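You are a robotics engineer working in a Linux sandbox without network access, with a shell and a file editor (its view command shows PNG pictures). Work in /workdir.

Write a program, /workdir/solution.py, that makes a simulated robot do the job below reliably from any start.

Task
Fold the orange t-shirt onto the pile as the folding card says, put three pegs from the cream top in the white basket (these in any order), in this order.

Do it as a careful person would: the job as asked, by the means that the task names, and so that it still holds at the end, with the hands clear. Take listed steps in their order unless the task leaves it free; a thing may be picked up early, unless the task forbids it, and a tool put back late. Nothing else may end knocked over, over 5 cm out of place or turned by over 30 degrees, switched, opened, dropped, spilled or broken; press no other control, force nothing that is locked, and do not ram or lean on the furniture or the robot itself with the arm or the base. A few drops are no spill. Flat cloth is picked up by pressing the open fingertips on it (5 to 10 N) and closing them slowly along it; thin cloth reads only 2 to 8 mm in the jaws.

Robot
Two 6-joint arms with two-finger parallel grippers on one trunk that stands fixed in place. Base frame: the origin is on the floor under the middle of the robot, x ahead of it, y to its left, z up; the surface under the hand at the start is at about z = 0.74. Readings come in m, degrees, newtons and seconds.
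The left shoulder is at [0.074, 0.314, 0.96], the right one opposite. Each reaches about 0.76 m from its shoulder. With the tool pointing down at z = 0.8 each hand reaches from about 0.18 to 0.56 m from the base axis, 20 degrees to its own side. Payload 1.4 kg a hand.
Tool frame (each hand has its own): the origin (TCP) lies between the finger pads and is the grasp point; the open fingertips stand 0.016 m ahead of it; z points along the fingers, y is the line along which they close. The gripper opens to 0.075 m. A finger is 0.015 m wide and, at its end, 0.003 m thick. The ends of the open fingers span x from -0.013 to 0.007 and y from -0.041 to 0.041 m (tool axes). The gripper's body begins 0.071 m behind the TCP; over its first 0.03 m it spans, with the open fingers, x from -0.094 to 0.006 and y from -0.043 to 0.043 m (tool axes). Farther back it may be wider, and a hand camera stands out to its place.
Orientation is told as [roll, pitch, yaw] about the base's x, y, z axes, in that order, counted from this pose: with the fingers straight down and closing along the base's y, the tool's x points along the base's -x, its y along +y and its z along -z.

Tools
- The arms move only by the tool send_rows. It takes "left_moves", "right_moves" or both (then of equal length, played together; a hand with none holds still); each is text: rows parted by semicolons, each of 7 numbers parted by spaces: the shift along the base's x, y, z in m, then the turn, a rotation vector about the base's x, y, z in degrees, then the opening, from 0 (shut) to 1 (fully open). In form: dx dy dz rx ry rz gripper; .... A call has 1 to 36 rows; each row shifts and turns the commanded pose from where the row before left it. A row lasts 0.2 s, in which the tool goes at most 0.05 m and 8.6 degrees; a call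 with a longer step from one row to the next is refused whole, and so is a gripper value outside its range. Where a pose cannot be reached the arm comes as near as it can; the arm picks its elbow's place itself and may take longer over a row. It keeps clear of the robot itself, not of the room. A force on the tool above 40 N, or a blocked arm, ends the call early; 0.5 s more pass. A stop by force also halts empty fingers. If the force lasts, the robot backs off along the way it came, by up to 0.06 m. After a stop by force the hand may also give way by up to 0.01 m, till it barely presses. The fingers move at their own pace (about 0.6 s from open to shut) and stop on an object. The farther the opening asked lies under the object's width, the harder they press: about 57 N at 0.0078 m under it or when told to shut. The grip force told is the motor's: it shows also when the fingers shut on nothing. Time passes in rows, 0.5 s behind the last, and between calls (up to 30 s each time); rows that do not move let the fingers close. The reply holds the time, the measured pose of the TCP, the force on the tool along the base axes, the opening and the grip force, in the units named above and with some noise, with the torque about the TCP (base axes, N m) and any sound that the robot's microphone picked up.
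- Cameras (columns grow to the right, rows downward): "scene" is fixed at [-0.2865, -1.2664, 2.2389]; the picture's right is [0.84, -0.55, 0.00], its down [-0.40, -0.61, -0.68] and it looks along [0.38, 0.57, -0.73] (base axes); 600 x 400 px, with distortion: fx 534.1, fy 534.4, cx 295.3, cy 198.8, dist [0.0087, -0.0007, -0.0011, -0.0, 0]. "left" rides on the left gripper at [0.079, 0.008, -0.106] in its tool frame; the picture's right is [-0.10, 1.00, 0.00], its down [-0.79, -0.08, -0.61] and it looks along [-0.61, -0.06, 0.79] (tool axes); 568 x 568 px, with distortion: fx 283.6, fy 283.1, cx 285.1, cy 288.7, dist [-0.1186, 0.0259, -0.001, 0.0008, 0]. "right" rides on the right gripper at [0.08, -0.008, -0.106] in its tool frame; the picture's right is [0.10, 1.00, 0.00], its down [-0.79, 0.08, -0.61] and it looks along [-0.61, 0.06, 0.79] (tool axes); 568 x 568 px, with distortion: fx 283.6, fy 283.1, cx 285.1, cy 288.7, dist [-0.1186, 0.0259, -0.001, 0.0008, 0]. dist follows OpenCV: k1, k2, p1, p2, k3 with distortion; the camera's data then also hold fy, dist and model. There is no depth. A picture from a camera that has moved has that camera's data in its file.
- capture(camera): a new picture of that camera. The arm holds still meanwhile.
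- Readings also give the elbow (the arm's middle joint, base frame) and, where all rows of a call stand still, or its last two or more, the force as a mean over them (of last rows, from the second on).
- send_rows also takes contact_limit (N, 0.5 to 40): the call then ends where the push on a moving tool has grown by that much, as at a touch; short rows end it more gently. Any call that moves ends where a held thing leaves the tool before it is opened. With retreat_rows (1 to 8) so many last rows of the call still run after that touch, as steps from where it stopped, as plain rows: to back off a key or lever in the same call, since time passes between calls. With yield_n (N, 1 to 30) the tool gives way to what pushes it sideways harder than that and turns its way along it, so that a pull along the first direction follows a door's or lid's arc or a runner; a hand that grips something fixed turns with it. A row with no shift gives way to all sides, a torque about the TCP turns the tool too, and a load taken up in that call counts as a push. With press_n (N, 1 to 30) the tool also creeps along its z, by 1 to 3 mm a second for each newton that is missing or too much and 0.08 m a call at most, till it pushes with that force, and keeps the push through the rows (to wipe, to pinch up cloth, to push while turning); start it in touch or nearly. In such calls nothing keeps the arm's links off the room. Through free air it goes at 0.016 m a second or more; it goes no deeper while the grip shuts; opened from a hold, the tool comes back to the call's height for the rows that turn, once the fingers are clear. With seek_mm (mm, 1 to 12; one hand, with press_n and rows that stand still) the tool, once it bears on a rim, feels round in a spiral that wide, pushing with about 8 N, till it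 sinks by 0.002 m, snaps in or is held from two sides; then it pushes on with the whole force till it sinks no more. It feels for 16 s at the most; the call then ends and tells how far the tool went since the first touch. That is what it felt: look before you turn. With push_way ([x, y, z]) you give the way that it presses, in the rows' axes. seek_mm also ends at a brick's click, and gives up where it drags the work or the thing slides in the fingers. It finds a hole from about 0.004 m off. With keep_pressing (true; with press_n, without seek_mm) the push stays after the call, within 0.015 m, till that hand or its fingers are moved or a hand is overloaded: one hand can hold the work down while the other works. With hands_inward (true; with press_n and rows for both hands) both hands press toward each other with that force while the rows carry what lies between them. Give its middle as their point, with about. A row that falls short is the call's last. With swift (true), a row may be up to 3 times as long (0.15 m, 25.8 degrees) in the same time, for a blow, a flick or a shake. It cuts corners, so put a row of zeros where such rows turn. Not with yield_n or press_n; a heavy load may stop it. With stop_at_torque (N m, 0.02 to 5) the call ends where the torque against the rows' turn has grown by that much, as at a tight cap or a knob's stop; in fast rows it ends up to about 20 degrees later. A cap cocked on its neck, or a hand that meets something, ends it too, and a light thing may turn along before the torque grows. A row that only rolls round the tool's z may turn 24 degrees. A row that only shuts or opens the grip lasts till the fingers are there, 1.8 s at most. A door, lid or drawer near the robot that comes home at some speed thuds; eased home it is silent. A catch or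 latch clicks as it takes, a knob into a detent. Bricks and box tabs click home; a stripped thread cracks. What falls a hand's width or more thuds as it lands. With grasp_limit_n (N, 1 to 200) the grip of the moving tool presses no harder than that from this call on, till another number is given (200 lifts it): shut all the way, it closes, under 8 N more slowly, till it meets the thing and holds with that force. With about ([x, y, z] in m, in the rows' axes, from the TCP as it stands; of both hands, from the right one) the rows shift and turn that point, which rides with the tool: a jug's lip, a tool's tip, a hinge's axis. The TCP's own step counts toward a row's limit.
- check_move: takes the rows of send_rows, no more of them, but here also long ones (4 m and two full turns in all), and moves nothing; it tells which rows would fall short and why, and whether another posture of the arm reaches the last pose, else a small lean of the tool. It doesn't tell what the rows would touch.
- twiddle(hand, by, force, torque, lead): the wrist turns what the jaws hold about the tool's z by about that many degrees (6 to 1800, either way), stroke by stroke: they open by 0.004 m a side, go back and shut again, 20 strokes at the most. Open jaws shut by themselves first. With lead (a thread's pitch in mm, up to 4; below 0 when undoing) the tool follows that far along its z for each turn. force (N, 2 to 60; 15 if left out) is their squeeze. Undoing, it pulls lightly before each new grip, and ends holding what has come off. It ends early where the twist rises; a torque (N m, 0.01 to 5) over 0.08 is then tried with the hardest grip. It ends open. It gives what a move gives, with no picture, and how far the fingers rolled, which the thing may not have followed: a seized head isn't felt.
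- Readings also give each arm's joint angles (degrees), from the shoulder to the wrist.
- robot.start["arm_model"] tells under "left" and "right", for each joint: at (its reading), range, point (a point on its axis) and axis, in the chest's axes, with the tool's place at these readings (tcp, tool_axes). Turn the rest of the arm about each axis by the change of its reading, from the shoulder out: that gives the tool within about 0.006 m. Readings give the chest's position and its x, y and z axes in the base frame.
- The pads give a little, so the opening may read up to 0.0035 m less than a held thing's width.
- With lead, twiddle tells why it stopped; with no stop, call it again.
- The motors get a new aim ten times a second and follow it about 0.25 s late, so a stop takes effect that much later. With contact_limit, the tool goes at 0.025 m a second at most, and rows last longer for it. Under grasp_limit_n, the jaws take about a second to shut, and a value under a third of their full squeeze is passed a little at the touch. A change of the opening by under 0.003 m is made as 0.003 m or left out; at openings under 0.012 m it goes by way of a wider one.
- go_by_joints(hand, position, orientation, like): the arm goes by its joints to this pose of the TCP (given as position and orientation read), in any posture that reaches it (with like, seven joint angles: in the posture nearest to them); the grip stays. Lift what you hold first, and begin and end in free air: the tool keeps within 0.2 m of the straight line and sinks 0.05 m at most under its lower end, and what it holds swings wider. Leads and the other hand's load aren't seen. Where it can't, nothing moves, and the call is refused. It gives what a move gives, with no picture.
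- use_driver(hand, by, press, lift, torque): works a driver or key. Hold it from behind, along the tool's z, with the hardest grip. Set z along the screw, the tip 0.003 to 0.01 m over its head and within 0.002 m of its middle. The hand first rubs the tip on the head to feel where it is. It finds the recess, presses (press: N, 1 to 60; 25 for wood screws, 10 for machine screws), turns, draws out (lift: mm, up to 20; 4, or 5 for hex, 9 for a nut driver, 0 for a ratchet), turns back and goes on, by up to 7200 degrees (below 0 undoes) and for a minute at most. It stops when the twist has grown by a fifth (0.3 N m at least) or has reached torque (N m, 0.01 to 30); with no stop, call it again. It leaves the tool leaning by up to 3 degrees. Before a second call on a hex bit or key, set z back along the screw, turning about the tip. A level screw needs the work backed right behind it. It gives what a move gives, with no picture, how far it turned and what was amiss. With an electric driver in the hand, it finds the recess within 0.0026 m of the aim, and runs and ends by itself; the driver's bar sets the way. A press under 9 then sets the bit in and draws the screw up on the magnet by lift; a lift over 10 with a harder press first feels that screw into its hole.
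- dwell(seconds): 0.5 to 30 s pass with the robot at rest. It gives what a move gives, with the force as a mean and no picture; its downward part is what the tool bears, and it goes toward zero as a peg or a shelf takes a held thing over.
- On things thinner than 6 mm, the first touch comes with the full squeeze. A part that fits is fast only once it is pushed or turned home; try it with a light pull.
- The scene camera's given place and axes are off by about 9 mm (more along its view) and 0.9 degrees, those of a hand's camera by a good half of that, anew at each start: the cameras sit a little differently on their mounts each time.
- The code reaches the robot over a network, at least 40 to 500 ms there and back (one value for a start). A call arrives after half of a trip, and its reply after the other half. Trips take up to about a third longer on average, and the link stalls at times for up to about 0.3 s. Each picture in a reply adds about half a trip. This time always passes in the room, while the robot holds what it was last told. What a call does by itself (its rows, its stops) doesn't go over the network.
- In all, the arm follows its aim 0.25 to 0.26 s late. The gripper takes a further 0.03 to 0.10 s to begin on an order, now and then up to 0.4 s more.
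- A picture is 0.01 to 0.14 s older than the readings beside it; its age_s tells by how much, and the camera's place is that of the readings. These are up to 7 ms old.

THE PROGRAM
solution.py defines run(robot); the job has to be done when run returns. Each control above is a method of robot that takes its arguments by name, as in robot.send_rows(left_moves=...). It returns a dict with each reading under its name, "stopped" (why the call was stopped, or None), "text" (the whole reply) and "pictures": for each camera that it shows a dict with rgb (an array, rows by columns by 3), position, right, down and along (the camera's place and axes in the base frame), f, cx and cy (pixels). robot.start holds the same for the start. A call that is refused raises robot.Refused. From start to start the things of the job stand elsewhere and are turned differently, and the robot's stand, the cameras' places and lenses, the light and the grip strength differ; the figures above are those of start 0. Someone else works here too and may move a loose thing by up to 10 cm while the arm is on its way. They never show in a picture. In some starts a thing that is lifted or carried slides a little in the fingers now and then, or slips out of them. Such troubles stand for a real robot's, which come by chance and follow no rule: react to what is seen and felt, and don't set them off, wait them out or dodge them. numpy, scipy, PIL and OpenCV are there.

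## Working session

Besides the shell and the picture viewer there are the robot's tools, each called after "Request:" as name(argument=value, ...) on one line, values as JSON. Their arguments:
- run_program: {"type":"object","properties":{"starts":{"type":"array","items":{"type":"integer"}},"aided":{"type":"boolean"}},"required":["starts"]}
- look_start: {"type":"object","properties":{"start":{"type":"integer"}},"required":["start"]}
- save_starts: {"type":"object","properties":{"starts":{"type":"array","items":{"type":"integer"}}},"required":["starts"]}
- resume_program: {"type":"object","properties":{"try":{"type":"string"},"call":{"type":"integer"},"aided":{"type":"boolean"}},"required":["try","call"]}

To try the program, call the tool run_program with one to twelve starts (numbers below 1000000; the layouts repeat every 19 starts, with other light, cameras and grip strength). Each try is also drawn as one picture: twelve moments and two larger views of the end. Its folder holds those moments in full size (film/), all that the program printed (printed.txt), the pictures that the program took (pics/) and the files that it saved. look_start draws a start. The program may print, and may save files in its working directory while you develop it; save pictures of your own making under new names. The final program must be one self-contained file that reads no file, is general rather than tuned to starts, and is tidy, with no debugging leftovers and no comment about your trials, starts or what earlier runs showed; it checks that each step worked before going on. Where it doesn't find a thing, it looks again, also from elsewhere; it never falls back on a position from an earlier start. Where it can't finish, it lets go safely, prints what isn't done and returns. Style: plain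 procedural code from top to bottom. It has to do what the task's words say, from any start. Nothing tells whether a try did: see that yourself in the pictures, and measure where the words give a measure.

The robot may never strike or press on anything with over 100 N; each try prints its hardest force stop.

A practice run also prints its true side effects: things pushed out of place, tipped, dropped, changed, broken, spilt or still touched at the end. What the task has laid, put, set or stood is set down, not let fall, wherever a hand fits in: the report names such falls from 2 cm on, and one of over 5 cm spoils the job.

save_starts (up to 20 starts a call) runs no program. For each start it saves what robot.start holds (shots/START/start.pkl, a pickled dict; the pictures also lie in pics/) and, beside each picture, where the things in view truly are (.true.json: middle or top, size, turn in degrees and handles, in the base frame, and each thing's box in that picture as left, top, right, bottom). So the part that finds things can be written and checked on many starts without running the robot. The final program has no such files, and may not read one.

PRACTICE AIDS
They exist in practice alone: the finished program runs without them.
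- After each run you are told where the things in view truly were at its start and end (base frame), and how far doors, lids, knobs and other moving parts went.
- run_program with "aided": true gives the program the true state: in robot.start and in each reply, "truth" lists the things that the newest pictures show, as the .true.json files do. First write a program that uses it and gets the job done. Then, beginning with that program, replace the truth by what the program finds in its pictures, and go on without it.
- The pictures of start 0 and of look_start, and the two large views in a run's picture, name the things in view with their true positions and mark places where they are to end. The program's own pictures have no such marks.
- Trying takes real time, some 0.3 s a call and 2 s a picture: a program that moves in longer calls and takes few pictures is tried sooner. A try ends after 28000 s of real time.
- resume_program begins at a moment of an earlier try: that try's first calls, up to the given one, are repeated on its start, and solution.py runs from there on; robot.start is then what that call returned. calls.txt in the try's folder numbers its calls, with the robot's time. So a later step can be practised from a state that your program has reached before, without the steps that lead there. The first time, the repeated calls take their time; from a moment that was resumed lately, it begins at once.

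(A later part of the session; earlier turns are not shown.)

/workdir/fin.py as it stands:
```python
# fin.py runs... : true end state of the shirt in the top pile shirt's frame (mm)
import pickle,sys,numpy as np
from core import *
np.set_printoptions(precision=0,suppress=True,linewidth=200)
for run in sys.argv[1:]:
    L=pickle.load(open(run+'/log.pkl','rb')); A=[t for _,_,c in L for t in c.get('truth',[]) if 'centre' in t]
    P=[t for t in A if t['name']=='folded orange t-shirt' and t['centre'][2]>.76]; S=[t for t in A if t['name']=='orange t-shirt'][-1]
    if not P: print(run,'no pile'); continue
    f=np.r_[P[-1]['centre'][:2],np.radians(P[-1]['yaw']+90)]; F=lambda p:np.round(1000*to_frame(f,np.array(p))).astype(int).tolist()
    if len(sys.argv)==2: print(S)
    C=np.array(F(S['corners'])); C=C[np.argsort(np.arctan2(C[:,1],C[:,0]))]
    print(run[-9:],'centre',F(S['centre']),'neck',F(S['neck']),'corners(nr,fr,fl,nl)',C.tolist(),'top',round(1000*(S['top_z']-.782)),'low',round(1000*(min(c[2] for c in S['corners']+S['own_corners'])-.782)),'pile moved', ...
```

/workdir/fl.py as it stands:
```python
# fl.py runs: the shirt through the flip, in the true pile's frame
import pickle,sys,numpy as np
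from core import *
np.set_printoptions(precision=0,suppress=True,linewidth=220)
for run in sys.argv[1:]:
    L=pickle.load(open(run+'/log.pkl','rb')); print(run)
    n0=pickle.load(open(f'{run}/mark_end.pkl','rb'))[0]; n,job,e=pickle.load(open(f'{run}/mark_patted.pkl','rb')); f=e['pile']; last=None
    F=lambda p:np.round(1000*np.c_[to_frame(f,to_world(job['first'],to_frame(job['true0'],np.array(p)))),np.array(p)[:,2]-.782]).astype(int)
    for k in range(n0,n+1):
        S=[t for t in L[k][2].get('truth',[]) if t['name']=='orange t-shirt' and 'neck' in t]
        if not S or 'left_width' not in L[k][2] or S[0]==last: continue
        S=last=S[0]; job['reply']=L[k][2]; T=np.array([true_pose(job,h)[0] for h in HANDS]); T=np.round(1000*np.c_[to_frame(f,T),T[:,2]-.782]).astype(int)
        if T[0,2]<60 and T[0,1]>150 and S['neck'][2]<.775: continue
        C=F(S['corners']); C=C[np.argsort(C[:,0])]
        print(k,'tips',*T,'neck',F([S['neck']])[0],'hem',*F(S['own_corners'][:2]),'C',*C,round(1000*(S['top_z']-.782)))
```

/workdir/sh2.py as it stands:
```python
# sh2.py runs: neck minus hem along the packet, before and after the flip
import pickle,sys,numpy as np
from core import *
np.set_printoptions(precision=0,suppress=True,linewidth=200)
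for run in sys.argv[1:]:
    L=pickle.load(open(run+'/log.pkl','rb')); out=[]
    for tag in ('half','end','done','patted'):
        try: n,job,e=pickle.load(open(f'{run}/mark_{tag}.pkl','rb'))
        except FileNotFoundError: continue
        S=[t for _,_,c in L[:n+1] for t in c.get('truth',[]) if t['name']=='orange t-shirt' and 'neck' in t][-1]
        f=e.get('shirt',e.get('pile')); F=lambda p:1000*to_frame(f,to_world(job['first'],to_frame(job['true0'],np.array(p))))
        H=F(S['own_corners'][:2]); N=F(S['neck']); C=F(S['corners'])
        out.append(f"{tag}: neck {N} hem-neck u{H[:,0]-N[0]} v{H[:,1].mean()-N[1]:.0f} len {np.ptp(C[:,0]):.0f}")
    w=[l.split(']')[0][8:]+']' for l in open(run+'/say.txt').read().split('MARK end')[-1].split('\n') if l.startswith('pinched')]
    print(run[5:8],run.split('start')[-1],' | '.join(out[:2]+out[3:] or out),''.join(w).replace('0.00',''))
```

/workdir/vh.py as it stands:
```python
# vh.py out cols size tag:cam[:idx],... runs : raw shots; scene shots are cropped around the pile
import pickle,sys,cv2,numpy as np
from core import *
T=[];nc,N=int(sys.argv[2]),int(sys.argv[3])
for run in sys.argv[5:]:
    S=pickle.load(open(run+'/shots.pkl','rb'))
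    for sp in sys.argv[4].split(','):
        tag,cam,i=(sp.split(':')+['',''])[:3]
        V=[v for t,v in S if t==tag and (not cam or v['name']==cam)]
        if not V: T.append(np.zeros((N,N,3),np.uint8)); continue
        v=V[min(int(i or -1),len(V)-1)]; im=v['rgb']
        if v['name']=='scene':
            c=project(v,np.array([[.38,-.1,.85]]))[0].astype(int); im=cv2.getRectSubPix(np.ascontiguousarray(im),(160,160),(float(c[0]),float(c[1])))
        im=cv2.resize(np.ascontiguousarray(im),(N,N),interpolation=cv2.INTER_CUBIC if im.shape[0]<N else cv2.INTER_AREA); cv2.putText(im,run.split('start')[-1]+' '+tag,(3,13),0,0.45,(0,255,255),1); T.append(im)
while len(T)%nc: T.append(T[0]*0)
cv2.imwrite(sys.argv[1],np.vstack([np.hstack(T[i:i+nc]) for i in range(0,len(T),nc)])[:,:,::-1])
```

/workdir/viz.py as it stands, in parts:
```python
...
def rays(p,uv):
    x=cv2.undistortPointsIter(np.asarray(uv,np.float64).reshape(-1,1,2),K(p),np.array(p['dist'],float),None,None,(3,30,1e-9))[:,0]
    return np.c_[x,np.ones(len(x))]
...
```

Request:
run_program(starts=[90,89,118,151,91,78], aided=true)

```text
start 90: the program ran to its end; ended at 291 s after 148 calls; force stops 0; side effects: none; picture: runs/029_start90/film.png
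truly, at the start (base frame, m): orange t-shirt middle [0.564, -0.179, 0.742], its own corners (two of the hem, then the upper outer ends) [[0.774, -0.372, 0.742], [0.448, -0.44, 0.742], [0.293, -0.118, 0.743], [0.787, -0.015, 0.743]], the middle of its top edge [0.522, 0.019, 0.742], 100% lying open; peg middle [0.351, -0.554, 0.746], turned 69.0 degrees; peg middle [0.375, 0.275, 0.746], turned -159.0 degrees; peg middle [0.361, 0.157, 0.746], turned -86.0 degrees; folded orange t-shirt middle [0.555, -0.605, 0.771], turned -76.0 degrees; folded orange t-shirt middle [0.554, -0.596, 0.75], turned -79.0 degrees; white basket middle [0.573, 0.258, 0.765], turned -124.0 degrees; blue scrap tray middle [0.38, -0.81, 0.751], turned -90.0 degrees
truly, at the end (base frame, m): orange t-shirt middle [0.553, -0.606, 0.793], its own corners (two of the hem, then the upper outer ends) [[0.644, -0.524, 0.814], [0.657, -0.639, 0.802], [0.558, -0.58, 0.796], [0.565, -0.612, 0.793]], the middle of its top edge [0.647, -0.592, 0.796], 26% lying open; peg middle [0.351, -0.554, 0.746], turned 69.0 degrees; peg middle [0.375, 0.275, 0.746], turned -159.0 degrees; peg middle [0.361, 0.157, 0.746], turned -86.0 degrees; white basket middle [0.569, 0.257, 0.765], turned -126.0 degrees; folded orange t-shirt middle [0.557, -0.569, 0.75], turned -86.0 degrees; folded orange t-shirt middle [0.56, -0.594, 0.771], turned -87.0 degrees

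start 89: the program ran to its end; ended at 310 s after 148 calls; force stops 0; side effects: none; picture: runs/029_start89/film.png
truly, at the start (base frame, m): orange t-shirt middle [0.464, -0.129, 0.742], its own corners (two of the hem, then the upper outer ends) [[0.66, -0.336, 0.742], [0.33, -0.381, 0.742], [0.199, -0.048, 0.743], [0.699, 0.019, 0.743]], the middle of its top edge [0.437, 0.072, 0.742], 100% lying open; peg middle [0.236, 0.353, 0.746], turned 96.0 degrees; white basket top [0.479, 0.278, 0.744], turned -71.0 degrees; peg middle [0.292, -0.524, 0.746], turned -60.0 degrees; peg middle [0.579, 0.48, 0.746], turned -53.0 degrees; folded orange t-shirt middle [0.474, -0.546, 0.771], turned -93.0 degrees; folded orange t-shirt middle [0.473, -0.546, 0.75], turned -95.0 degrees; blue scrap tray middle [0.28, -0.76, 0.751], turned -90.0 degrees; white basket middle [0.479, 0.278, 0.765], turned -71.0 degrees
truly, at the end (base frame, m): orange t-shirt middle [0.476, -0.548, 0.792], its own corners (two of the hem, then the upper outer ends) [[0.588, -0.548, 0.793], [0.581, -0.597, 0.797], [0.504, -0.583, 0.792], [0.498, -0.545, 0.792]], the middle of its top edge [0.568, -0.565, 0.795], 28% lying open; peg middle [0.236, 0.353, 0.746], turned 96.0 degrees; white basket top [0.479, 0.278, 0.744], turned -71.0 degrees; peg middle [0.292, -0.524, 0.746], turned -60.0 degrees; peg middle [0.579, 0.48, 0.746], turned -53.0 degrees; white basket middle [0.479, 0.278, 0.765], turned -71.0 degrees; folded orange t-shirt middle [0.474, -0.539, 0.771], turned -97.0 degrees; folded orange t-shirt middle [0.474, -0.518, 0.75], turned -97.0 degrees; blue scrap tray middle [0.28, -0.76, 0.751], turned -90.0 degrees

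start 118: the program ran to its end; ended at 276 s after 154 calls; force stops 0; side effects: none; picture: runs/029_start118/film.png
truly, at the start (base frame, m): orange t-shirt middle [0.466, 0.021, 0.742], its own corners (two of the hem, then the upper outer ends) [[0.588, -0.237, 0.742], [0.261, -0.177, 0.742], [0.239, 0.18, 0.743], [0.735, 0.088, 0.743]], the middle of its top edge [0.503, 0.22, 0.742], 100% lying open; peg middle [0.406, 0.571, 0.746], turned -41.0 degrees; white basket top [0.664, 0.392, 0.744], turned -13.0 degrees; peg middle [0.339, 0.445, 0.746], turned 64.0 degrees; peg middle [0.517, -0.586, 0.746], turned 110.0 degrees; folded orange t-shirt middle [0.399, -0.384, 0.771], turned -90.0 degrees; folded orange t-shirt middle [0.397, -0.382, 0.75], turned -93.0 degrees; blue scrap tray middle [0.28, -0.61, 0.751], turned -90.0 degrees; new wheel middle [0.265, -0.745, 0.75], turned -90.0 degrees; white basket middle [0.664, 0.392, 0.765], turned -13.0 degrees
truly, at the end (base frame, m): orange t-shirt middle [0.428, -0.37, 0.794], its own corners (two of the hem, then the upper outer ends) [[0.534, -0.381, 0.797], [0.513, -0.421, 0.8], [0.447, -0.34, 0.795], [0.444, -0.419, 0.792]], the middle of its top edge [0.508, -0.381, 0.818], 24% lying open; peg middle [0.406, 0.571, 0.746], turned -41.0 degrees; white basket top [0.664, 0.392, 0.744], turned -13.0 degrees; peg middle [0.339, 0.445, 0.746], turned 64.0 degrees; peg middle [0.517, -0.586, 0.746], turned 110.0 degrees; folded orange t-shirt middle [0.398, -0.382, 0.771], turned -95.0 degrees; folded orange t-shirt middle [0.397, -0.373, 0.75], turned -95.0 degrees; blue scrap tray middle [0.28, -0.61, 0.751], turned -90.0 degrees
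Not done well: a part of the t-shirt sticks out from the pile.

start 151: the program ran to its end; ended at 288 s after 148 calls; force stops 0; side effects: none; picture: runs/029_start151/film.png
truly, at the start (base frame, m): orange t-shirt middle [0.465, -0.142, 0.742], its own corners (two of the hem, then the upper outer ends) [[0.314, 0.101, 0.742], [0.647, 0.078, 0.742], [0.708, -0.273, 0.743], [0.205, -0.239, 0.743]], the middle of its top edge [0.451, -0.344, 0.742], 100% lying open; peg middle [0.423, 0.54, 0.746], turned 53.0 degrees; white basket top [0.458, 0.337, 0.744], turned -64.0 degrees; peg middle [0.237, 0.428, 0.746], turned 135.0 degrees; peg middle [0.235, -0.567, 0.746], turned 168.0 degrees; folded orange t-shirt middle [0.453, -0.576, 0.771], turned -89.0 degrees; folded orange t-shirt middle [0.451, -0.573, 0.75], turned -91.0 degrees; white basket middle [0.458, 0.337, 0.765], turned -64.0 degrees; blue scrap tray middle [0.28, -0.76, 0.751], turned -90.0 degrees
truly, at the end (base frame, m): orange t-shirt middle [0.438, -0.58, 0.793], its own corners (two of the hem, then the upper outer ends) [[0.544, -0.552, 0.798], [0.543, -0.589, 0.8], [0.456, -0.544, 0.791], [0.451, -0.633, 0.795]], the middle of its top edge [0.536, -0.578, 0.798], 27% lying open; peg middle [0.423, 0.54, 0.746], turned 53.0 degrees; white basket top [0.458, 0.337, 0.744], turned -64.0 degrees; peg middle [0.237, 0.428, 0.746], turned 135.0 degrees; peg middle [0.235, -0.567, 0.746], turned 168.0 degrees; white basket middle [0.458, 0.337, 0.765], turned -64.0 degrees; folded orange t-shirt middle [0.444, -0.575, 0.771], turned -91.0 degrees; folded orange t-shirt middle [0.443, -0.57, 0.75], turned -93.0 degrees; blue scrap tray middle [0.28, -0.76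, 0.751], turned -90.0 degrees

start 91: the program ran to its end; ended at 300 s after 156 calls; force stops 1, the hardest at 40 N; side effects: none; picture: runs/029_start91/film.png
truly, at the start (base frame, m): orange t-shirt middle [0.465, -0.242, 0.742], its own corners (two of the hem, then the upper outer ends) [[0.293, -0.014, 0.742], [0.626, -0.006, 0.742], [0.72, -0.35, 0.743], [0.215, -0.362, 0.743]], the middle of its top edge [0.47, -0.444, 0.742], 100% lying open; peg middle [0.266, 0.106, 0.746], turned -37.0 degrees; white basket top [0.447, 0.218, 0.744], turned -84.0 degrees; peg middle [0.346, 0.393, 0.746], turned 134.0 degrees; peg middle [0.243, -0.619, 0.746], turned 123.0 degrees; folded orange t-shirt middle [0.451, -0.631, 0.771], turned -80.0 degrees; white basket middle [0.447, 0.218, 0.765], turned -84.0 degrees; folded orange t-shirt middle [0.451, -0.621, 0.75], turned -83.0 degrees
truly, at the end (base frame, m): orange t-shirt middle [0.45, -0.645, 0.792], its own corners (two of the hem, then the upper outer ends) [[0.551, -0.58, 0.793], [0.559, -0.662, 0.801], [0.45, -0.622, 0.787], [0.466, -0.672, 0.792]], the middle of its top edge [0.543, -0.612, 0.788], 29% lying open; peg middle [0.266, 0.106, 0.746], turned -37.0 degrees; peg middle [0.346, 0.393, 0.746], turned 134.0 degrees; peg middle [0.243, -0.619, 0.746], turned 123.0 degrees; white basket middle [0.447, 0.218, 0.765], turned -84.0 degrees; folded orange t-shirt middle [0.458, -0.631, 0.771], turned -79.0 degrees; folded orange t-shirt middle [0.458, -0.62, 0.75], turned -81.0 degrees

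start 78: the program ran to its end; ended at 308 s after 149 calls; force stops 0; side effects: none; picture: runs/029_start78/film.png
truly, at the start (base frame, m): orange t-shirt middle [0.465, -0.279, 0.742], its own corners (two of the hem, then the upper outer ends) [[0.622, -0.518, 0.742], [0.289, -0.503, 0.742], [0.218, -0.153, 0.743], [0.722, -0.175, 0.743]], the middle of its top edge [0.474, -0.076, 0.742], 100% lying open; peg middle [0.271, -0.639, 0.746], turned -20.0 degrees; white basket top [0.717, 0.04, 0.744], turned -107.0 degrees; peg middle [0.444, 0.275, 0.746], turned 43.0 degrees; peg middle [0.324, 0.097, 0.746], turned -136.0 degrees
truly, at the end (base frame, m): orange t-shirt middle [0.494, -0.678, 0.791], its own corners (two of the hem, then the upper outer ends) [[0.589, -0.697, 0.79], [0.582, -0.744, 0.791], [0.523, -0.65, 0.794], [0.517, -0.718, 0.788]], the middle of its top edge [0.589, -0.724, 0.793], 28% lying open; peg middle [0.271, -0.639, 0.746], turned -20.0 degrees; white basket top [0.723, 0.041, 0.744], turned -106.0 degrees; peg middle [0.444, 0.275, 0.746], turned 43.0 degrees; peg middle [0.324, 0.097, 0.746], turned -136.0 degrees; folded orange t-shirt middle [0.5, -0.634, 0.75], turned -107.0 degrees; folded orange t-shirt middle [0.498, -0.662, 0.771], turned -109.0 degrees
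```

```bash
cd /workdir; R="runs/029_start90 runs/029_start89 runs/029_start118 runs/029_start151 runs/029_start91 runs/029_start78"; python3 fin.py $R | cut -c1-190; python3 sh2.py $R | cut -c1-200; for r in $R; do echo == $r; grep -hE '^(NECK|lengths|DONE|SQUARE|HOME|hanging|TROUBLE|pinched)' $r/say.txt | sed -E 's/ rot \[[^]]*\]//g; s/np.float64//g; s/0000000+[0-9]*//g' | cut -c1-130; done; H=.15 python3 ctop.py v/a.png 6 0.001 packet:right,end:right,done,patted $R
```

```text
9_start90 centre [-8, -12] neck [87, -3] corners(nr,fr,fl,nl) [[-93, -110], [112, -81], [92, 67], [-100, 74]] top 38 low 1 pile moved [ 5. 11.] -11.0
9_start89 centre [3, -9] neck [96, -14] corners(nr,fr,fl,nl) [[-99, -95], [115, -92], [119, 69], [-87, 81]] top 28 low -5 pile moved [0. 7.] -4.0
_start118 centre [29, 15] neck [109, 11] corners(nr,fr,fl,nl) [[-72, -60], [119, -82], [137, 72], [-49, 115]] top 42 low -24 pile moved [-1.  2.] -5.0
_start151 centre [-6, -5] neck [92, -1] corners(nr,fr,fl,nl) [[-97, -91], [107, -74], [103, 90], [-106, 76]] top 28 low 5 pile moved [-9.  1.] -2.0
9_start91 centre [-11, -12] neck [87, 2] corners(nr,fr,fl,nl) [[-99, -112], [108, -98], [97, 87], [-114, 76]] top 29 low -1 pile moved [7. 0.] 1.0
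9_start78 centre [1, -16] neck [106, -29] corners(nr,fr,fl,nl) [[-99, -106], [107, -104], [94, 80], [-84, 80]] top 28 low 1 pile moved [22. -3.] -6.0
029 90 half: neck [99. -0.] hem-neck u[-0.  2.] v-15 len 199 | end: neck [101.  -1.] hem-neck u[ 4. -0.] v-14 len 200 | patted: neck [90.  7.] hem-neck u[3. 6.] v10 len 210 [74, 65]
029 89 half: neck [92. 11.] hem-neck u[-4.  4.] v5 len 207 | end: neck [99.  6.] hem-neck u[-4.  3.] v5 len 203 | patted: neck [98. -2.] hem-neck u[17. 16.] v-5 len 219 [68, 65]
029 118 half: neck [100.   2.] hem-neck u[-14. -20.] v13 len 200 | end: neck [102.  -4.] hem-neck u[-15. -22.] v14 len 201 | patted: neck [101.  15.] hem-neck u[32. 14.] v-19 len 213 [5, 68][8]
029 151 half: neck [90. -3.] hem-neck u[-10.   1.] v-5 len 200 | end: neck [94.  7.] hem-neck u[-8.  2.] v-4 len 201 | patted: neck [90. -3.] hem-neck u[9. 7.] v8 len 210 [56, 58]
029 91 half: neck [ 96. -16.] hem-neck u[1. 0.] v16 len 201 | end: neck [100.  -6.] hem-neck u[ 1. -1.] v16 len 199 | patted: neck [89. -2.] hem-neck u[16.  4.] v-11 len 214 [6, 72]
029 78 half: neck [99. 14.] hem-neck u[-31. -17.] v-4 len 199 | end: neck [104.  14.] hem-neck u[-30. -18.] v-4 len 198 | patted: neck [103. -12.] hem-neck u[-8. -1.] v3 len 209 [74, 6]
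== runs/029_start90
pinched [0.0025, 0.0029] [60.2, 47.4] l [ 2.2  0.6 -0.1] r [7.5 1.4 0.2]
pinched [0.0019, 0.0024] [60.2, 60.0] l [-9.4 -1.4 -4.2] r [-5.6 -0.5 -1.6]
pinched [0.0048, 0.0051] [50.5, 45.7] l [-3.   1.1  1.1] r [6.3 0.8 3.2]
NECK [0.4044 0.0104] [0.3119 0.0124] [0.3389 0.0065] 6.938893903907228e-18 {'left': 0.0, 'right': 0.0}
pinched [0.0074, 0.0065] [49.8, 50.7] l [ 3.4 -2.9  2. ] r [3.5 2.1 1.8]
hanging [0.0072, 0.0063] [48.4, 49.0] {'left': 0.0, 'right': 0.0}
lengths [(0.158), (0.172)]
DONE ([-7.0, 1.0], 72, 50, 'top', 39)
SQUARE 6 0 true ([-7.0, -0.0], 72, 50, 'top', 39) pile [  2.2771   1.4431 -47.0673]
HOME [   1.1      13.1835 -153.1771] true [   4.861    11.0621 -191.9862] ([-8.0, -12.0], 56, 40, 'top', 38)
== runs/029_start89
pinched [0.0021, 0.0034] [46.2, 48.8] l [ 2.5  0.4 -2.3] r [ 8.3 -0.4 -0.3]
pinched [0.0018, 0.0034] [59.5, 45.8] l [-9.5 -0.4 -1.9] r [-0.3  1.2  0.6]
pinched [0.0057, 0.0047] [52.4, 58.6] l [ 4.1  1.3 -0.8] r [4.9 1.4 0.3]
NECK [0.4155 0.0078] [0.315  0.0114] [0.3399 0.    ] -1.0408340855860843e-17 {'left': 0.0, 'right': 0.0}
pinched [0.0068, 0.0065] [52.5, 52.7] l [-1.6 -0.2  1.3] r [3.8 1.6 2.1]
hanging [0.0065, 0.0062] [51.3, 50.9] {'left': 0.0, 'right': 0.0}
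lengths [(0.162), (0.152)]
DONE ([3.0, 2.0], -30, -88, 'top', 34)
SQUARE 6 0 true ([2.0, 2.0], -2, -46, 'top', 28) pile [  1.4063   3.7038 -32.1709]
HOME [ -1.6476   3.1525 -21.2824] true [ -0.1234   6.9989 -69.8132] ([3.0, -9.0], -21, -72, 'top', 28)
== runs/029_start118
pinched [0.0024, 0.0028] [56.4, 51.3] l [ 2.7  0.2 -0.7] r [6.  0.1 0.7]
pinched [0.002, 0.0028] [56.2, 56.3] l [-6.7  0.2  0.2] r [-0.9  1.2 -0.1]
pinched [0.0032, 0.0048] [55.8, 56.1] l [2.8 1.3 0.9] r [4.2 1.2 0.9]
NECK [ 0.415  -0.0069] [0.3143 0.0015] [ 0.3397 -0.001 ] -3.469446951953614e-18 {'left': 0.0, 'right': 0.0}
pinched [0.005, 0.0068] [55.7, 49.9] l [-3.1  1.3 -1.3] r [-1.3 -0.6  1.1]
pinched [0.008] [41.3] l [ 3.7 -2.6  1.9]
hanging [0.0076, 0.0066] [46.0, 49.0] {'left': 0.003999999999999997, 'right': 0.0}
lengths [(0.114), (0.186)]
DONE ([27.0, 20.0], -231, -161, 'top', 49)
SQUARE 6 94 true ([27.0, 20.0], -231, -161, 'top', 45) pile [ 2.0655 -2.692  35.1832]
HOME [ 21.2883   8.1717 -92.6179] true [ -0.9903   2.0048 -87.2665] ([29.0, 15.0], -172, -130, 'top', 42)
== runs/029_start151
pinched [0.0032, 0.003] [55.4, 56.2] l [ 3.  -1.4  0.3] r [ 1.8 -2.4 -1.8]
pinched [0.0032, 0.0018] [51.7, 56.3] l [-2.   2.  -0.3] r [1.5 1.2 0.5]
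pinched [0.0062, 0.0028] [48.9, 55.3] l [ 3.7 -0.7  2.1] r [-5.  -1.3  1.8]
NECK [0.4093 0.0085] [0.3128 0.0064] [0.3397 0.0038] 3.469446951953614e-18 {'left': 0.0, 'right': 0.0}
pinched [0.0056, 0.0058] [54.2, 54.0] l [ 6.2 -3.8  4. ] r [5.4 5.4 4.1]
hanging [0.0056, 0.0056] [54.2, 52.1] {'left': 0.0, 'right': 0.0}
lengths [(0.16), (0.136)]
DONE ([-5.0, -1.0], 56, 45, 'top', 32)
SQUARE 6 0 true ([-7.0, -1.0], 60, 40, 'top', 28) pile [ -0.6777  -2.197  -22.3091]
HOME [ -8.8336 -12.3342  11.0099] true [ -8.9767   1.1911 -34.9066] ([-6.0, -5.0], 73, 53, 'top', 28)
== runs/029_start91
pinched [0.003, 0.002] [53.9, 51.6] l [ 5.9 -0.8  0.5] r [-1.5 -0.  -1. ]
pinched [0.0027, 0.0016] [53.6, 46.6] l [-12.6   1.8  -1.2] r [1.3 1.6 0.8]
pinched [0.0046, 0.0048] [54.5, 54.1] l [ 1.5 -1.3  0.9] r [-0.9 -0.6  1. ]
NECK [ 0.4156 -0.0096] [ 0.308  -0.0146] [ 0.3399 -0.0046] 0.0 {'left': 0.0, 'right': 0.0}
pinched [0.006, 0.0072] [35.7, 49.8] l [ 6.  -5.3  4.3] r [2.9 2.2 1.6]
hanging [0.0059, 0.0069] [34.5, 47.2] {'left': 0.0, 'right': 0.0}
lengths [(0.164), (0.18)]
DONE ([-10.0, -9.0], 56, 70, 'top', 30)
SQUARE 6 0 true ([-11.0, -8.0], 51, 81, 'top', 28) pile [  1.5947  -4.1514 -43.5869]
HOME [ 6.63   -0.9401 -7.3473] true [ 6.9994 -0.0913 17.4533] ([-11.0, -12.0], 59, 76, 'top', 29)
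== runs/029_start78
pinched [0.0029, 0.0027] [48.4, 51.4] l [-0.4  0.7  0.1] r [ 7.9 -2.7  0.7]
pinched [0.0022, 0.0032] [51.0, 51.4] l [-9.9 -4.  -3.8] r [-0.3 -1.1 -0.4]
pinched [0.0052, 0.0039] [51.1, 51.0] l [3.4 0.1 0.9] r [ 5.9 -1.   1. ]
NECK [0.4051 0.0244] [0.3141 0.0108] [0.339  0.0067] 6.938893903907228e-18 {'left': 0.0, 'right': 0.0}
pinched [0.0074, 0.006] [29.6, 22.7] l [ 0.5 -2.4  1.5] r [-1.  -3.8  1.1]
hanging [0.0072, 0.0048] [28.4, 51.2] {'left': 0.0, 'right': 0.0}
lengths [(0.172), (0.166)]
DONE ([0.0, 1.0], 19, -54, 'top', 33)
SQUARE 6 0 true ([0.0, 1.0], 19, -67, 'top', 28) pile [ -1.6572   2.5691 -26.6748]
HOME [21.3414  7.7698 21.2467] true [  22.0081   -2.9399 -104.7198] ([1.0, -16.0], 5, -82, 'top', 28)
```

View /workdir/v/a.png

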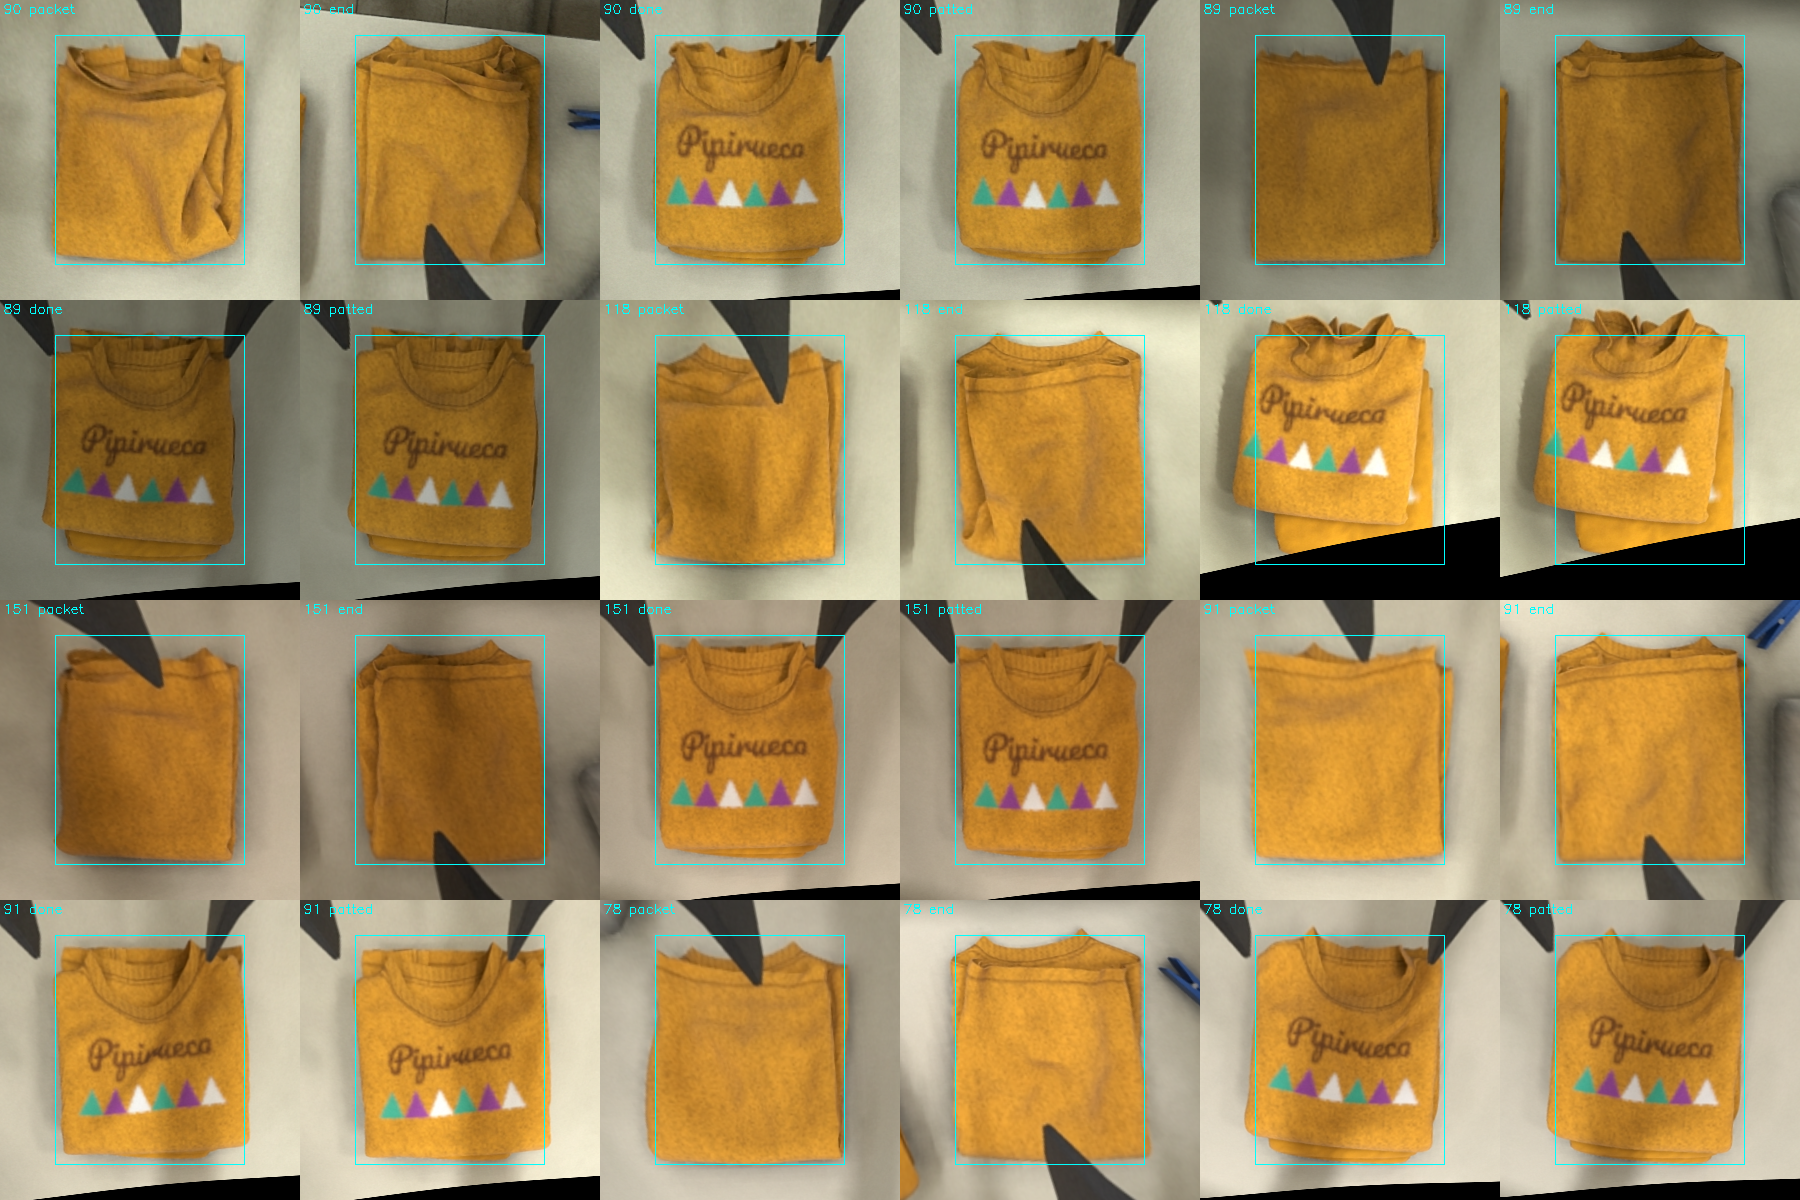

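```bash
cd /workdir && R="runs/029_start90 runs/029_start89 runs/029_start118 runs/029_start151 runs/029_start91 runs/029_start78"; for r in $R; do echo == $r; awk '/^MARK end/,/^hanging/' $r/say.txt | grep -E '^(END|down|together|pinched|slack)' | sed -E 's/ rot \[[^]]*\]//g; s/np.float64//g; s/array//g' | cut -c1-150; awk '/^MARK patted/,0' $r/say.txt | grep -E '^(push|PILE)' | sed -E 's/ rot \[[^]]*\]//g; s/^PILE.*stack/   stack/' | tr '\n' ' ' | sed 's/push \[/\npush [/g; s/pushed r//g' | cut -c1-200; echo; done; grep -h "stop=[^N]" runs/029_start91/say.txt | cut -c1-250
```

```text
== runs/029_start90
END 0.061139933384412884 {'left': ([-9.0175, -2.9059,  1.3919]), 'right': ([-2.7868,  1.6758,  5.645 ])}
down l [-0.2 -0.5  1.1] r [-3.7 -0.9  0.4]
together l [0. 0. 0.] r [0. 0. 0.]
pinched [0.0074, 0.0065] [49.8, 50.7] l [ 3.4 -2.9  2. ] r [3.5 2.1 1.8]
   stack (array([-2., -0.]), -3.0) 
push [0.1261 0.1931] [[0.0, 0.0], [inf, 0.0]]  [-2.1  1.6 -6.2]  [-2.3  1.8 -3.3]  [0.5 4.  5.9]    stack (array([2., 8.]), -3.0) 
push [0.1275 0.032 ] [[0.0, 0.0], [0.0, 0.0]]  [ 3.7 -0.7  1.1]  [5.5 4.4 3.2]  [6.7 4.  4.5]    stack (array([1., 8.]), -2.0) 
push [ 0.1223 -0.174 ] [[0.0, 0.0], [0.0, 0.0]]  [ 4.4 -0.8  5.2]  [8.5 6.4 8.6]  [15.2  7.1 10.5]    stack (array([-2., 25.]), 1.0) 

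== runs/029_start89
END 0.062299413234126674 {'left': ([-1.4573,  2.194 ,  4.4862]), 'right': ([-7.1563, -0.1634,  5.0486])}
down l [-2.1  1.7 -0.7] r [-2.  -2.3 -0.4]
together l [-6.5  3.5 -1.6] r [ 1.1 -0.9 -0.3]
pinched [0.0068, 0.0065] [52.5, 52.7] l [-1.6 -0.2  1.3] r [3.8 1.6 2.1]
   stack (array([-1.,  4.]), -2.0) 
push [0.117 0.072] [[0.0, 0.0], [inf, 0.0]]  [ 0.6  0.3 -7.4]  [1.3 6.7 3.2]  [3.2 8.  5.6]    stack (array([ 3., 12.]), -2.0) 
push [ 0.1204 -0.1134] [[0.0, 0.0], [0.0, 0.0]]  [-1.   0.  -4.7]  [ 0.1  3.6 -2.2]  [2.6 6.7 3.2]    stack (array([2., 8.]), -2.0) 
push [ 0.1232 -0.1861] [[0.0, 0.0], [0.0, 0.0]]  [ 0.6 -0.5 -2.1]  [5.1 5.2 8.7]  [ 9.8  4.9 10.1]    stack (array([-3., 21.]), 0.0) 

== runs/029_start118
END 0.05986219323805475 {'left': ([-13.8655,  -8.3718,  -3.0409]), 'right': ([-7.9283, -0.6937,  3.5698])}
down l [-2.8  0.9 -1.5] r [-0.7 -1.5 -0.2]
together l [-4.3  1.9 -1.8] r [-4.6 -3.3 -0.8]
pinched [0.005, 0.0068] [55.7, 49.9] l [-3.1  1.3 -1.3] r [-1.3 -0.6  1.1]
down l [-1.6  1.8 -1.1]
together l [0. 0. 0.]
pinched [0.008] [41.3] l [ 3.7 -2.6  1.9]
   stack (array([ -2., -11.]), -3.0) 
push [ 0.1188 -0.0714] [[0.12, 0.0], [inf, inf]]  [ 0.4  8.3 -6.4]  [ 4.5 15.7  9.7]  [11.  24.6 11.4]    stack (array([-2.,  7.]), -1.0) 
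push [0.0785 0.0028] [[0.0, 0.0], [inf, inf]]  [2.4 9.5 3.4]  [ 4.1 13.   1. ]  [ 4.9 14.8  2.3]    stack (array([-1., 13.]), -1.0) 
push [ 0.0936 -0.0842] [[0.0, 0.0], [inf, inf]]  [-0.6  8.5  1.6]  [ 3.4 13.4 -0. ]  [ 4.7 14.7 -0.3]    stack (array([-2.,  9.]), 0.0) 

== runs/029_start151
END 0.056978043965693476 {'left': ([-10.9425,  -2.3221,   4.5309]), 'right': ([-4.0817,  2.164 ,  8.9178])}
down l [-2.4  0.5  0.3] r [-2.8 -2.9 -0.2]
together l [0. 0. 0.] r [0. 0. 0.]
pinched [0.0056, 0.0058] [54.2, 54.0] l [ 6.2 -3.8  4. ] r [5.4 5.4 4.1]
   stack (array([2., 9.]), -3.0) 
push [ 0.1302 -0.1898] [[0.0, 0.0], [inf, 0.0]]  [-1.6 -0.2 -5.9]  [ 0.5  0.1 -4.8]  [1.7 3.6 1.4]    stack (array([0., 3.]), -3.0) 
push [ 0.1296 -0.0979] [[0.0, 0.0], [inf, 0.0]]  [-5.1 -3.  -5.3]  [0.4 3.4 3. ]  [1.7 5.8 7.5]    stack (array([-0.,  3.]), -2.0) 
push [0.1285 0.094 ] [[0.0, 0.0], [0.0, 0.0]]  [ 1.8  3.2 -4.2]  [-0.9  4.2 -3.6]  [1.7 3.4 1.2]    stack (array([-1.,  5.]), -2.0) 

== runs/029_start91
END 0.063 {'left': ([-12.7616,  -5.6615,  -0.6927]), 'right': ([-6.1622, -2.4874,  0.2525])}
down l [-1.9  2.2 -0.2] r [-3.3 -1.7  0.3]
together l [0. 0. 0.] r [0. 0. 0.]
pinched [0.006, 0.0072] [35.7, 49.8] l [ 6.  -5.3  4.3] r [2.9 2.2 1.6]
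   stack (array([-2.,  1.]), -2.0) 
push [0.1259 0.0204] [[0.0, 0.0], [inf, 0.0]]  [-2.1  1.9 -6.8]  [ 0.7  2.8 -3.7]  [2.5 3.  0.1]    stack (array([-2.,  1.]), -2.0) 
push [0.1231 0.0461] [[0.0, 0.0], [0.0, 0.0]]  [ 1.1 -2.  -3.8]  [-1.1  1.4 -3.2]  [1.9 5.1 5.1]    stack (array([0., 3.]), -2.0) 
push [0.1179 0.1187] [[0.0, 7.89], [0.0, 0.0]]  [ 3.5 -0.6  3.1]  [6.9 2.4 5.3]  [2.3 8.1 2.5]    stack (array([ 2., 11.]), -2.0) 

== runs/029_start78
END 0.06250569162701093 {'left': ([-4.757 , -0.7957,  3.5928]), 'right': ([-11.4757,  -5.3806,   1.3867])}
down l [-0.4  0.6  1.1] r [-3.3 -4.2 -1.2]
together l [-1.6 -0.2  0.4] r [-2.6 -4.3 -0.4]
slack [(0.0064, 21.1)]
pinched [0.0074, 0.006] [29.6, 22.7] l [ 0.5 -2.4  1.5] r [-1.  -3.8  1.1]
   stack (array([2., 2.]), -3.0) 
push [ 0.1229 -0.1534] [[0.0, 0.0], [0.0, 0.0]]  [ 0.8 -4.8 -4.1]  [3.5 2.7 2.6]  [4.7 6.5 7.6]    stack (array([-0., 19.]), -1.0) 
push [ 0.1229 -0.1097] [[0.0, 0.0], [0.0, 0.0]]  [2.7 0.2 4.2]  [9.6 6.6 8.7]  [11.7 10.   8.5]    stack (array([-4., 34.]), 2.0) 
push [ 0.1183 -0.2493] [[0.0, 0.04], [0.0, 0.02]]  [ 3.7 10.6 10.1]  [18.3 10.1 12.6]  [26.5 10.7 15.6]    stack (array([-7., 27.]), 2.0) 

  #114 send_rows [] t=209.3 wall=1310 stop=stopped in row 10 (right hand): the held thing left the tool; the commanded pose is now the measured one | l [0.3182, 0.0426, 0.7655] F[-0.4, 0.0, 1.9] w0.0163 5.6 | r [0.3435, -0.0823, 0.7701] F[0.0, 0.1, 0
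  #151 send_rows [] t=291.7 wall=1775 stop=stopped in row 3 (right hand): the force on the tool passed its limit at 40 N (the readings are from after the stop); the commanded pose is now the measured one | r [0.4193, -0.5178, 0.7786] F[1.4, -1.7, -0.
```

```bash
cd /workdir && cat ep.py; python3 ep.py runs/029_* | cut -c1-220; for r in runs/026_*; do echo == $r;  awk '/^MARK patted/,0' $r/say.txt | grep -E '^(push|PILE)' | sed -E 's/ rot \[[^]]*\]//g; s/^PILE.*stack/   stack/' | tr '\n' ' ' | sed 's/push \[/\npush [/g; s/pushed r//g' | cut -c1-200; echo; done
```

```text
# ep.py runs: the two fingertips' heights and forces at each open-end pinch
import pickle,sys,numpy as np
from core import *
np.set_printoptions(precision=0,suppress=True,linewidth=220)
for run in sys.argv[1:]:
    L=pickle.load(open(run+'/log.pkl','rb'))
    try: n0=pickle.load(open(f'{run}/mark_drawn.pkl','rb'))[0]; n,job,e=pickle.load(open(f'{run}/mark_end.pkl','rb'))
    except FileNotFoundError: continue
    f=e['shirt']+[0,0,np.pi]; f[:2]-=.1*heading(f[2]); print(run[5:8],run.split('start')[-1],'at',np.round(f*1000))
    for k in range(n0,min(n+22,len(L))):
        name,kw,r=L[k]
        if kw.get('grasp_limit_n')!=50: continue
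        for h in HANDS:
            if h+'_moves' not in kw: continue
            out=[]
            for j in (k-1,k):
                job['reply']=L[j][2]; tip,ax=true_pose(job,h); w=L[j][2][h+'_width']; d=ax[:,1]*np.sign(ax[:2,1]@heading(f[2]))*w/2
                out+=[np.r_[to_frame(f,tip-d)[0],(tip-d)[2]-.74,to_frame(f,tip+d)[0],(tip+d)[2]-.74]*1000 if j<k else np.r_[to_frame(f,tip),tip[2]-.74]*1000, np.round(L[j][2][h+'_force'][2])]
            S=[t for t in L[k-1][2]['truth'] if t['name']=='orange t-shirt'][0]; S2=[t for t in r['truth'] if t['name']=='orange t-shirt'][0]
            F=lambda p:1000*to_frame(f,to_world(job['first'],to_frame(job['true0'],np.array(p))))
            hem=lambda S:sorted(F(S['own_corners'][:2]),key=lambda p:-SIDE[h]*p[1])[0][0]
            print('  ',h[0],'outer u z, inner u z',*out,'W',r[h+'_width']*1000,'neck %.0f>%.0f hem %.0f>%.0f'%(F(S['neck'])[0],F(S2['neck'])[0],hem(S),hem(S2)))
029 118 at [ 263.   69. 6346.]
   l outer u z, inner u z [ 1.  3. 16.  7.] 4.0 [10. 62.  6.] 5.0 W 5.0 neck -7>-1 hem 1>0
   r outer u z, inner u z [ 8.  4. 23.  8.] 6.0 [ 19. -60.   8.] 7.0 W 6.8 neck -7>-1 hem 8>11
   l outer u z, inner u z [ 6.  4. 21.  9.] 2.0 [17. 58.  9.] 1.0 W 8.0 neck -3>-1 hem -8>-8
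029 151 at [ 273.   61. 6312.]
   l outer u z, inner u z [14.  7. 29. 12.] 2.0 [28. 48. 13.] 4.0 W 5.6 neck 4>11 hem 8>10
   r outer u z, inner u z [13.  7. 28. 11.] 3.0 [ 26. -58.  13.] 2.0 W 5.8 neck 4>11 hem -3>4
029 78 at [ 273.  -59. 6237.]
   l outer u z, inner u z [11.  5. 26. 10.] 7.0 [21. 59.  9.] 6.0 W 7.4 neck -3>-0 hem 12>13
   r outer u z, inner u z [ 5.  4. 21.  9.] 4.0 [ 15. -67.   8.] 5.0 W 6.4 neck -3>-0 hem 1>2
029 89 at [ 267.   15. 6391.]
   l outer u z, inner u z [ 9.  3. 25.  8.] 6.0 [22. 62.  8.] 5.0 W 6.8 neck 3>7 hem -1>3
   r outer u z, inner u z [14.  5. 29.  9.] 5.0 [ 25. -61.   9.] 6.0 W 6.5 neck 3>7 hem 6>11
029 90 at [ 294.  -15. 6403.]
   l outer u z, inner u z [ 9.  7. 27. 12.] 2.0 [21. 58. 11.] 2.0 W 7.4 neck 0>3 hem 12>21
   r outer u z, inner u z [17.  8. 31. 12.] 3.0 [ 28. -60.  12.] 1.0 W 6.5 neck 0>3 hem 7>16
029 91 at [ 306.  -25. 6390.]
   l outer u z, inner u z [10.  6. 25. 11.] 2.0 [23. 59. 13.] 0.0 W 6.0 neck -1>6 hem -5>8
   r outer u z, inner u z [13.  7. 30. 13.] 1.0 [ 25. -60.  12.] 3.0 W 7.2 neck -1>6 hem 17>25
== runs/026_start25
   stack (array([1., 8.]), -2.0) 
push [ 0.1222 -0.2692] [[0.16, 0.1], [inf, 0.12]]  [5.3 6.6 2.9]  [ 6.4  6.6 -0.6]    stack (array([-1., -1.]), -3.0) 
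push [ 0.1298 -0.0599] [[0.1, 0.0], [inf, 0.0]]  [5.  4.5 1. ]  [7.7 5.6 3.1]    stack (array([-2., -1.]), -3.0) 

== runs/026_start30
   stack (array([1., 8.]), -3.0) 
push [ 0.0839 -0.185 ] [[0.32, 0.22], [inf, inf]]  [5.9 8.2 5.4]  [ 9.8 10.7  2.6]    stack (array([-1., -2.]), -3.0) 
push [ 0.0896 -0.114 ] [[0.28, 0.06], [inf, inf]]  [6.  6.1 3.5]  [5.8 3.8 0.5]    stack (array([-0., -4.]), -2.0) 

== runs/026_start46
   stack (array([1., 4.]), -3.0) 
push [ 0.0862 -0.1321] [[0.0, 0.0], [inf, inf]]  [-1.6  2.1 -7. ]  [-0.4  2.8 -2.8]    stack (array([-2.,  0.]), -3.0) 
push [0.0912 0.1178] [[0.0, 0.0], [inf, 0.0]]  [-0.1  5.1 -3.3]  [-0.   4.2 -0.1]    stack (array([1., 5.]), -3.0) 

== runs/026_start53
   stack (array([-2., -0.]), -3.0) 
push [ 0.1195 -0.0353] [[0.0, 0.0], [inf, 0.0]]  [-0.7  3.7 -7.2]  [ 1.4  3.2 -0.8]    stack (array([-2., -1.]), -2.0) 
push [ 0.1178 -0.0059] [[0.0, 0.0], [0.0, 0.0]]  [ 0.5  3.2 -6.9]  [ 0.2  3.1 -2.1]    stack (array([-2., -1.]), -3.0) 
push [0.1181 0.0834] [[0.0, 6.1], [0.0, 0.0]]  [3.7 1.  5.3]  [ 8.1 -0.1  6.4]    stack (array([-1., 14.]), 0.0) 

== runs/026_start70
   stack (array([1., 3.]), -3.0) 
push [ 0.1102 -0.0986] [[0.0, 0.0], [inf, 0.0]]  [ 0.6  3.8 -7.4]  [-0.1  4.8 -2.1]    stack (array([1., 1.]), -3.0) 
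push [ 0.1197 -0.138 ] [[0.0, 0.0], [0.0, 0.0]]  [-3.2  6.4 -8.1]  [-2.7  6.3 -1.4]    stack (array([-2., -4.]), -3.0) 
push [ 0.0707 -0.0574] [[0.0, 0.0], [0.0, 0.0]]  [ 0.8  4.1 -6. ]  [ 0.9  3.4 -2.9]    stack (array([-1., -5.]), -3.0) 
push [ 0.0882 -0.1016] [[0.0, 0.0], [0.0, 0.0]]  [2.8 4.1 3.4]  [6.6 3.7 2.9]    stack (array([-1., -6.]), -2.0) 
push [ 0.0167 -0.0136] [[0.0, 0.0], [0.0, 0.0]]  [ 1.3 -0.4  0.9]  [6.8 1.1 4. ]    stack (array([-1., -7.]), -2.0) 
push [0.0143 0.0024] [[0.0, 0.0], [0.0, 0.0]]  [2.6 0.3 3.9]  [6.3 0.6 3.5]    stack (array([-1., -7.]), -2.0) 
push [0.0136 0.0033] [[0.0, 0.0], [0.0, 0.0]]  [ 2.7 -0.5  1.2]  [3.8 1.  0.4]    stack (array([-1., -6.]), -2.0) 

== runs/026_start71
   stack (array([-1., -3.]), -2.0) 
push [0.1204 0.111 ] [[0.0, 0.0], [inf, 0.0]]  [-5.1  5.6 -6.3]  [-5.8  5.7 -2.9]    stack (array([2., 2.]), -3.0) 
push [0.1272 0.0028] [[0.0, 0.0], [0.0, 0.0]]  [ 1.9  1.  -6.4]  [4.8 1.3 1.5]    stack (array([3., 3.]), -2.0) 
push [ 0.1306 -0.025 ] [[0.0, 8.0], [0.0, 0.0]]  [6.1 3.2 6.1]  [ 5.1 -2.4  8.3]    stack (array([-2., 49.]), -1.0) 
push [ 0.0379 -0.0835] [[1.92, 6.0], [0.0, 0.0]]  [ 9.8 -4.3  8.6]  [13.1 -3.  10. ]    stack (array([-0., 49.]), -1.0) 
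push [ 0.019  -0.0418] [[0.86, 6.0], [0.0, 0.0]]  [ 1.1 -6.5  6.3]  [ 4. -0.  8.]    stack (array([-1., 46.]), -1.0) 
```

```bash
cd /workdir && grep -h "held thing left" runs/029_*/say.txt | cut -c1-120; python3 vh.py v/b.png 4 420 hanging:left,hanging:right,end:left,end:right runs/029_start118 runs/029_start91; python3 fl.py runs/029_start118 runs/029_start89 | cut -c1-200
```

```text
  #113 send_rows [] t=188.9 wall=1291 stop=stopped in row 11 (left hand): the held thing left the tool; the commanded po
  #107 send_rows [] t=195.4 wall=1214 stop=stopped in row 10 (left hand): the held thing left the tool; the commanded po
  #107 send_rows [] t=194.3 wall=1213 stop=stopped in row 10 (right hand): the held thing left the tool; the commanded p
  #114 send_rows [] t=209.3 wall=1310 stop=stopped in row 10 (right hand): the held thing left the tool; the commanded p
runs/029_start118
115 tips [-54 301 206] [-19 211 232] neck [-65 249 216] hem [-65 261 235] [-34 233 242] C [-68 334 190] [ -3 167  93] [ -3 342  66] [ 19 170  73] 255
118 tips [-141   72  156] [-129  -25  173] neck [-164   21  161] hem [-158   33  182] [-137   -4  182] C [-148  105  138] [-128  -71   18] [-107  -67   23] [-95 103   9] 195
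119 tips [62 57 25] [ 73 -37  35] neck [38 14 34] hem [53 26 56] [ 66 -12  45] C [-85 102   4] [-72 -75  24] [62 94 17] [ 80 -58  24] 57
120 tips [117  59  46] [132 -45  77] neck [92 12 38] hem [128  15  33] [115 -24  21] C [-74 -53  26] [-52 121  -4] [118 -80   3] [137  78  28] 50
121 tips [-142  481  200] [127 -45  77] neck [99 15 41] hem [134  13  18] [115 -24  21] C [-74 -53  26] [-52 121  -4] [118 -80   3] [138  72 -24] 49
124 tips [-143  481  199] [-58   8  76] neck [100  15  41] hem [134  13  18] [115 -24  20] C [-74 -53  26] [-52 121  -4] [118 -80   3] [138  72 -24] 48
125 tips [-143  481  199] [98 74 89] neck [101  15  36] hem [133  15  17] [116 -25  19] C [-74 -53  24] [-52 121  -5] [118 -80   3] [138  72 -24] 45
runs/029_start89
109 tips [-45 302 206] [-41 180 207] neck [-61 235 205] hem [-63 261 215] [-55 206 216] C [-50 160 211] [-48 338 146] [ -3 162  46] [  4 333  63] 239
112 tips [-145   54  156] [-138  -66  153] neck [-153  -17  153] hem [-156    9  164] [-147  -46  165] C [-149   86   70] [-139  -94  105] [-99  85   9] [-88 -86  14] 188
113 tips [57 61 23] [ 66 -56  22] neck [45 -6 27] hem [44 20 39] [ 55 -36  35] C [-95 -82  11] [-72 104  25] [60 93 22] [ 74 -76  14] 58
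114 tips [113  75  49] [124 -62  58] neck [99 -1 14] hem [115  18  12] [113 -31  16] C [-96 -82  10] [-74 104  24] [118 -77   5] [125  73  10] 34
118 tips [-113  474  200] [-74 -15  53] neck [99  0 14] hem [115  18  12] [113 -31  16] C [-96 -81  10] [-83  96   9] [118 -77   5] [120  80  18] 28
119 tips [-113  475  200] [71 47 53] neck [98 -1 14] hem [115  17  11] [114 -30  15] C [-98 -80   5] [-84  97   9] [116 -78   0] [121  81  17] 28
120 tips [-114  475  199] [ -5   0 180] neck [98 -2 14] hem [115  17  11] [114 -30  15] C [-98 -80   5] [-84  97   9] [116 -78   0] [121  81  17] 28
```

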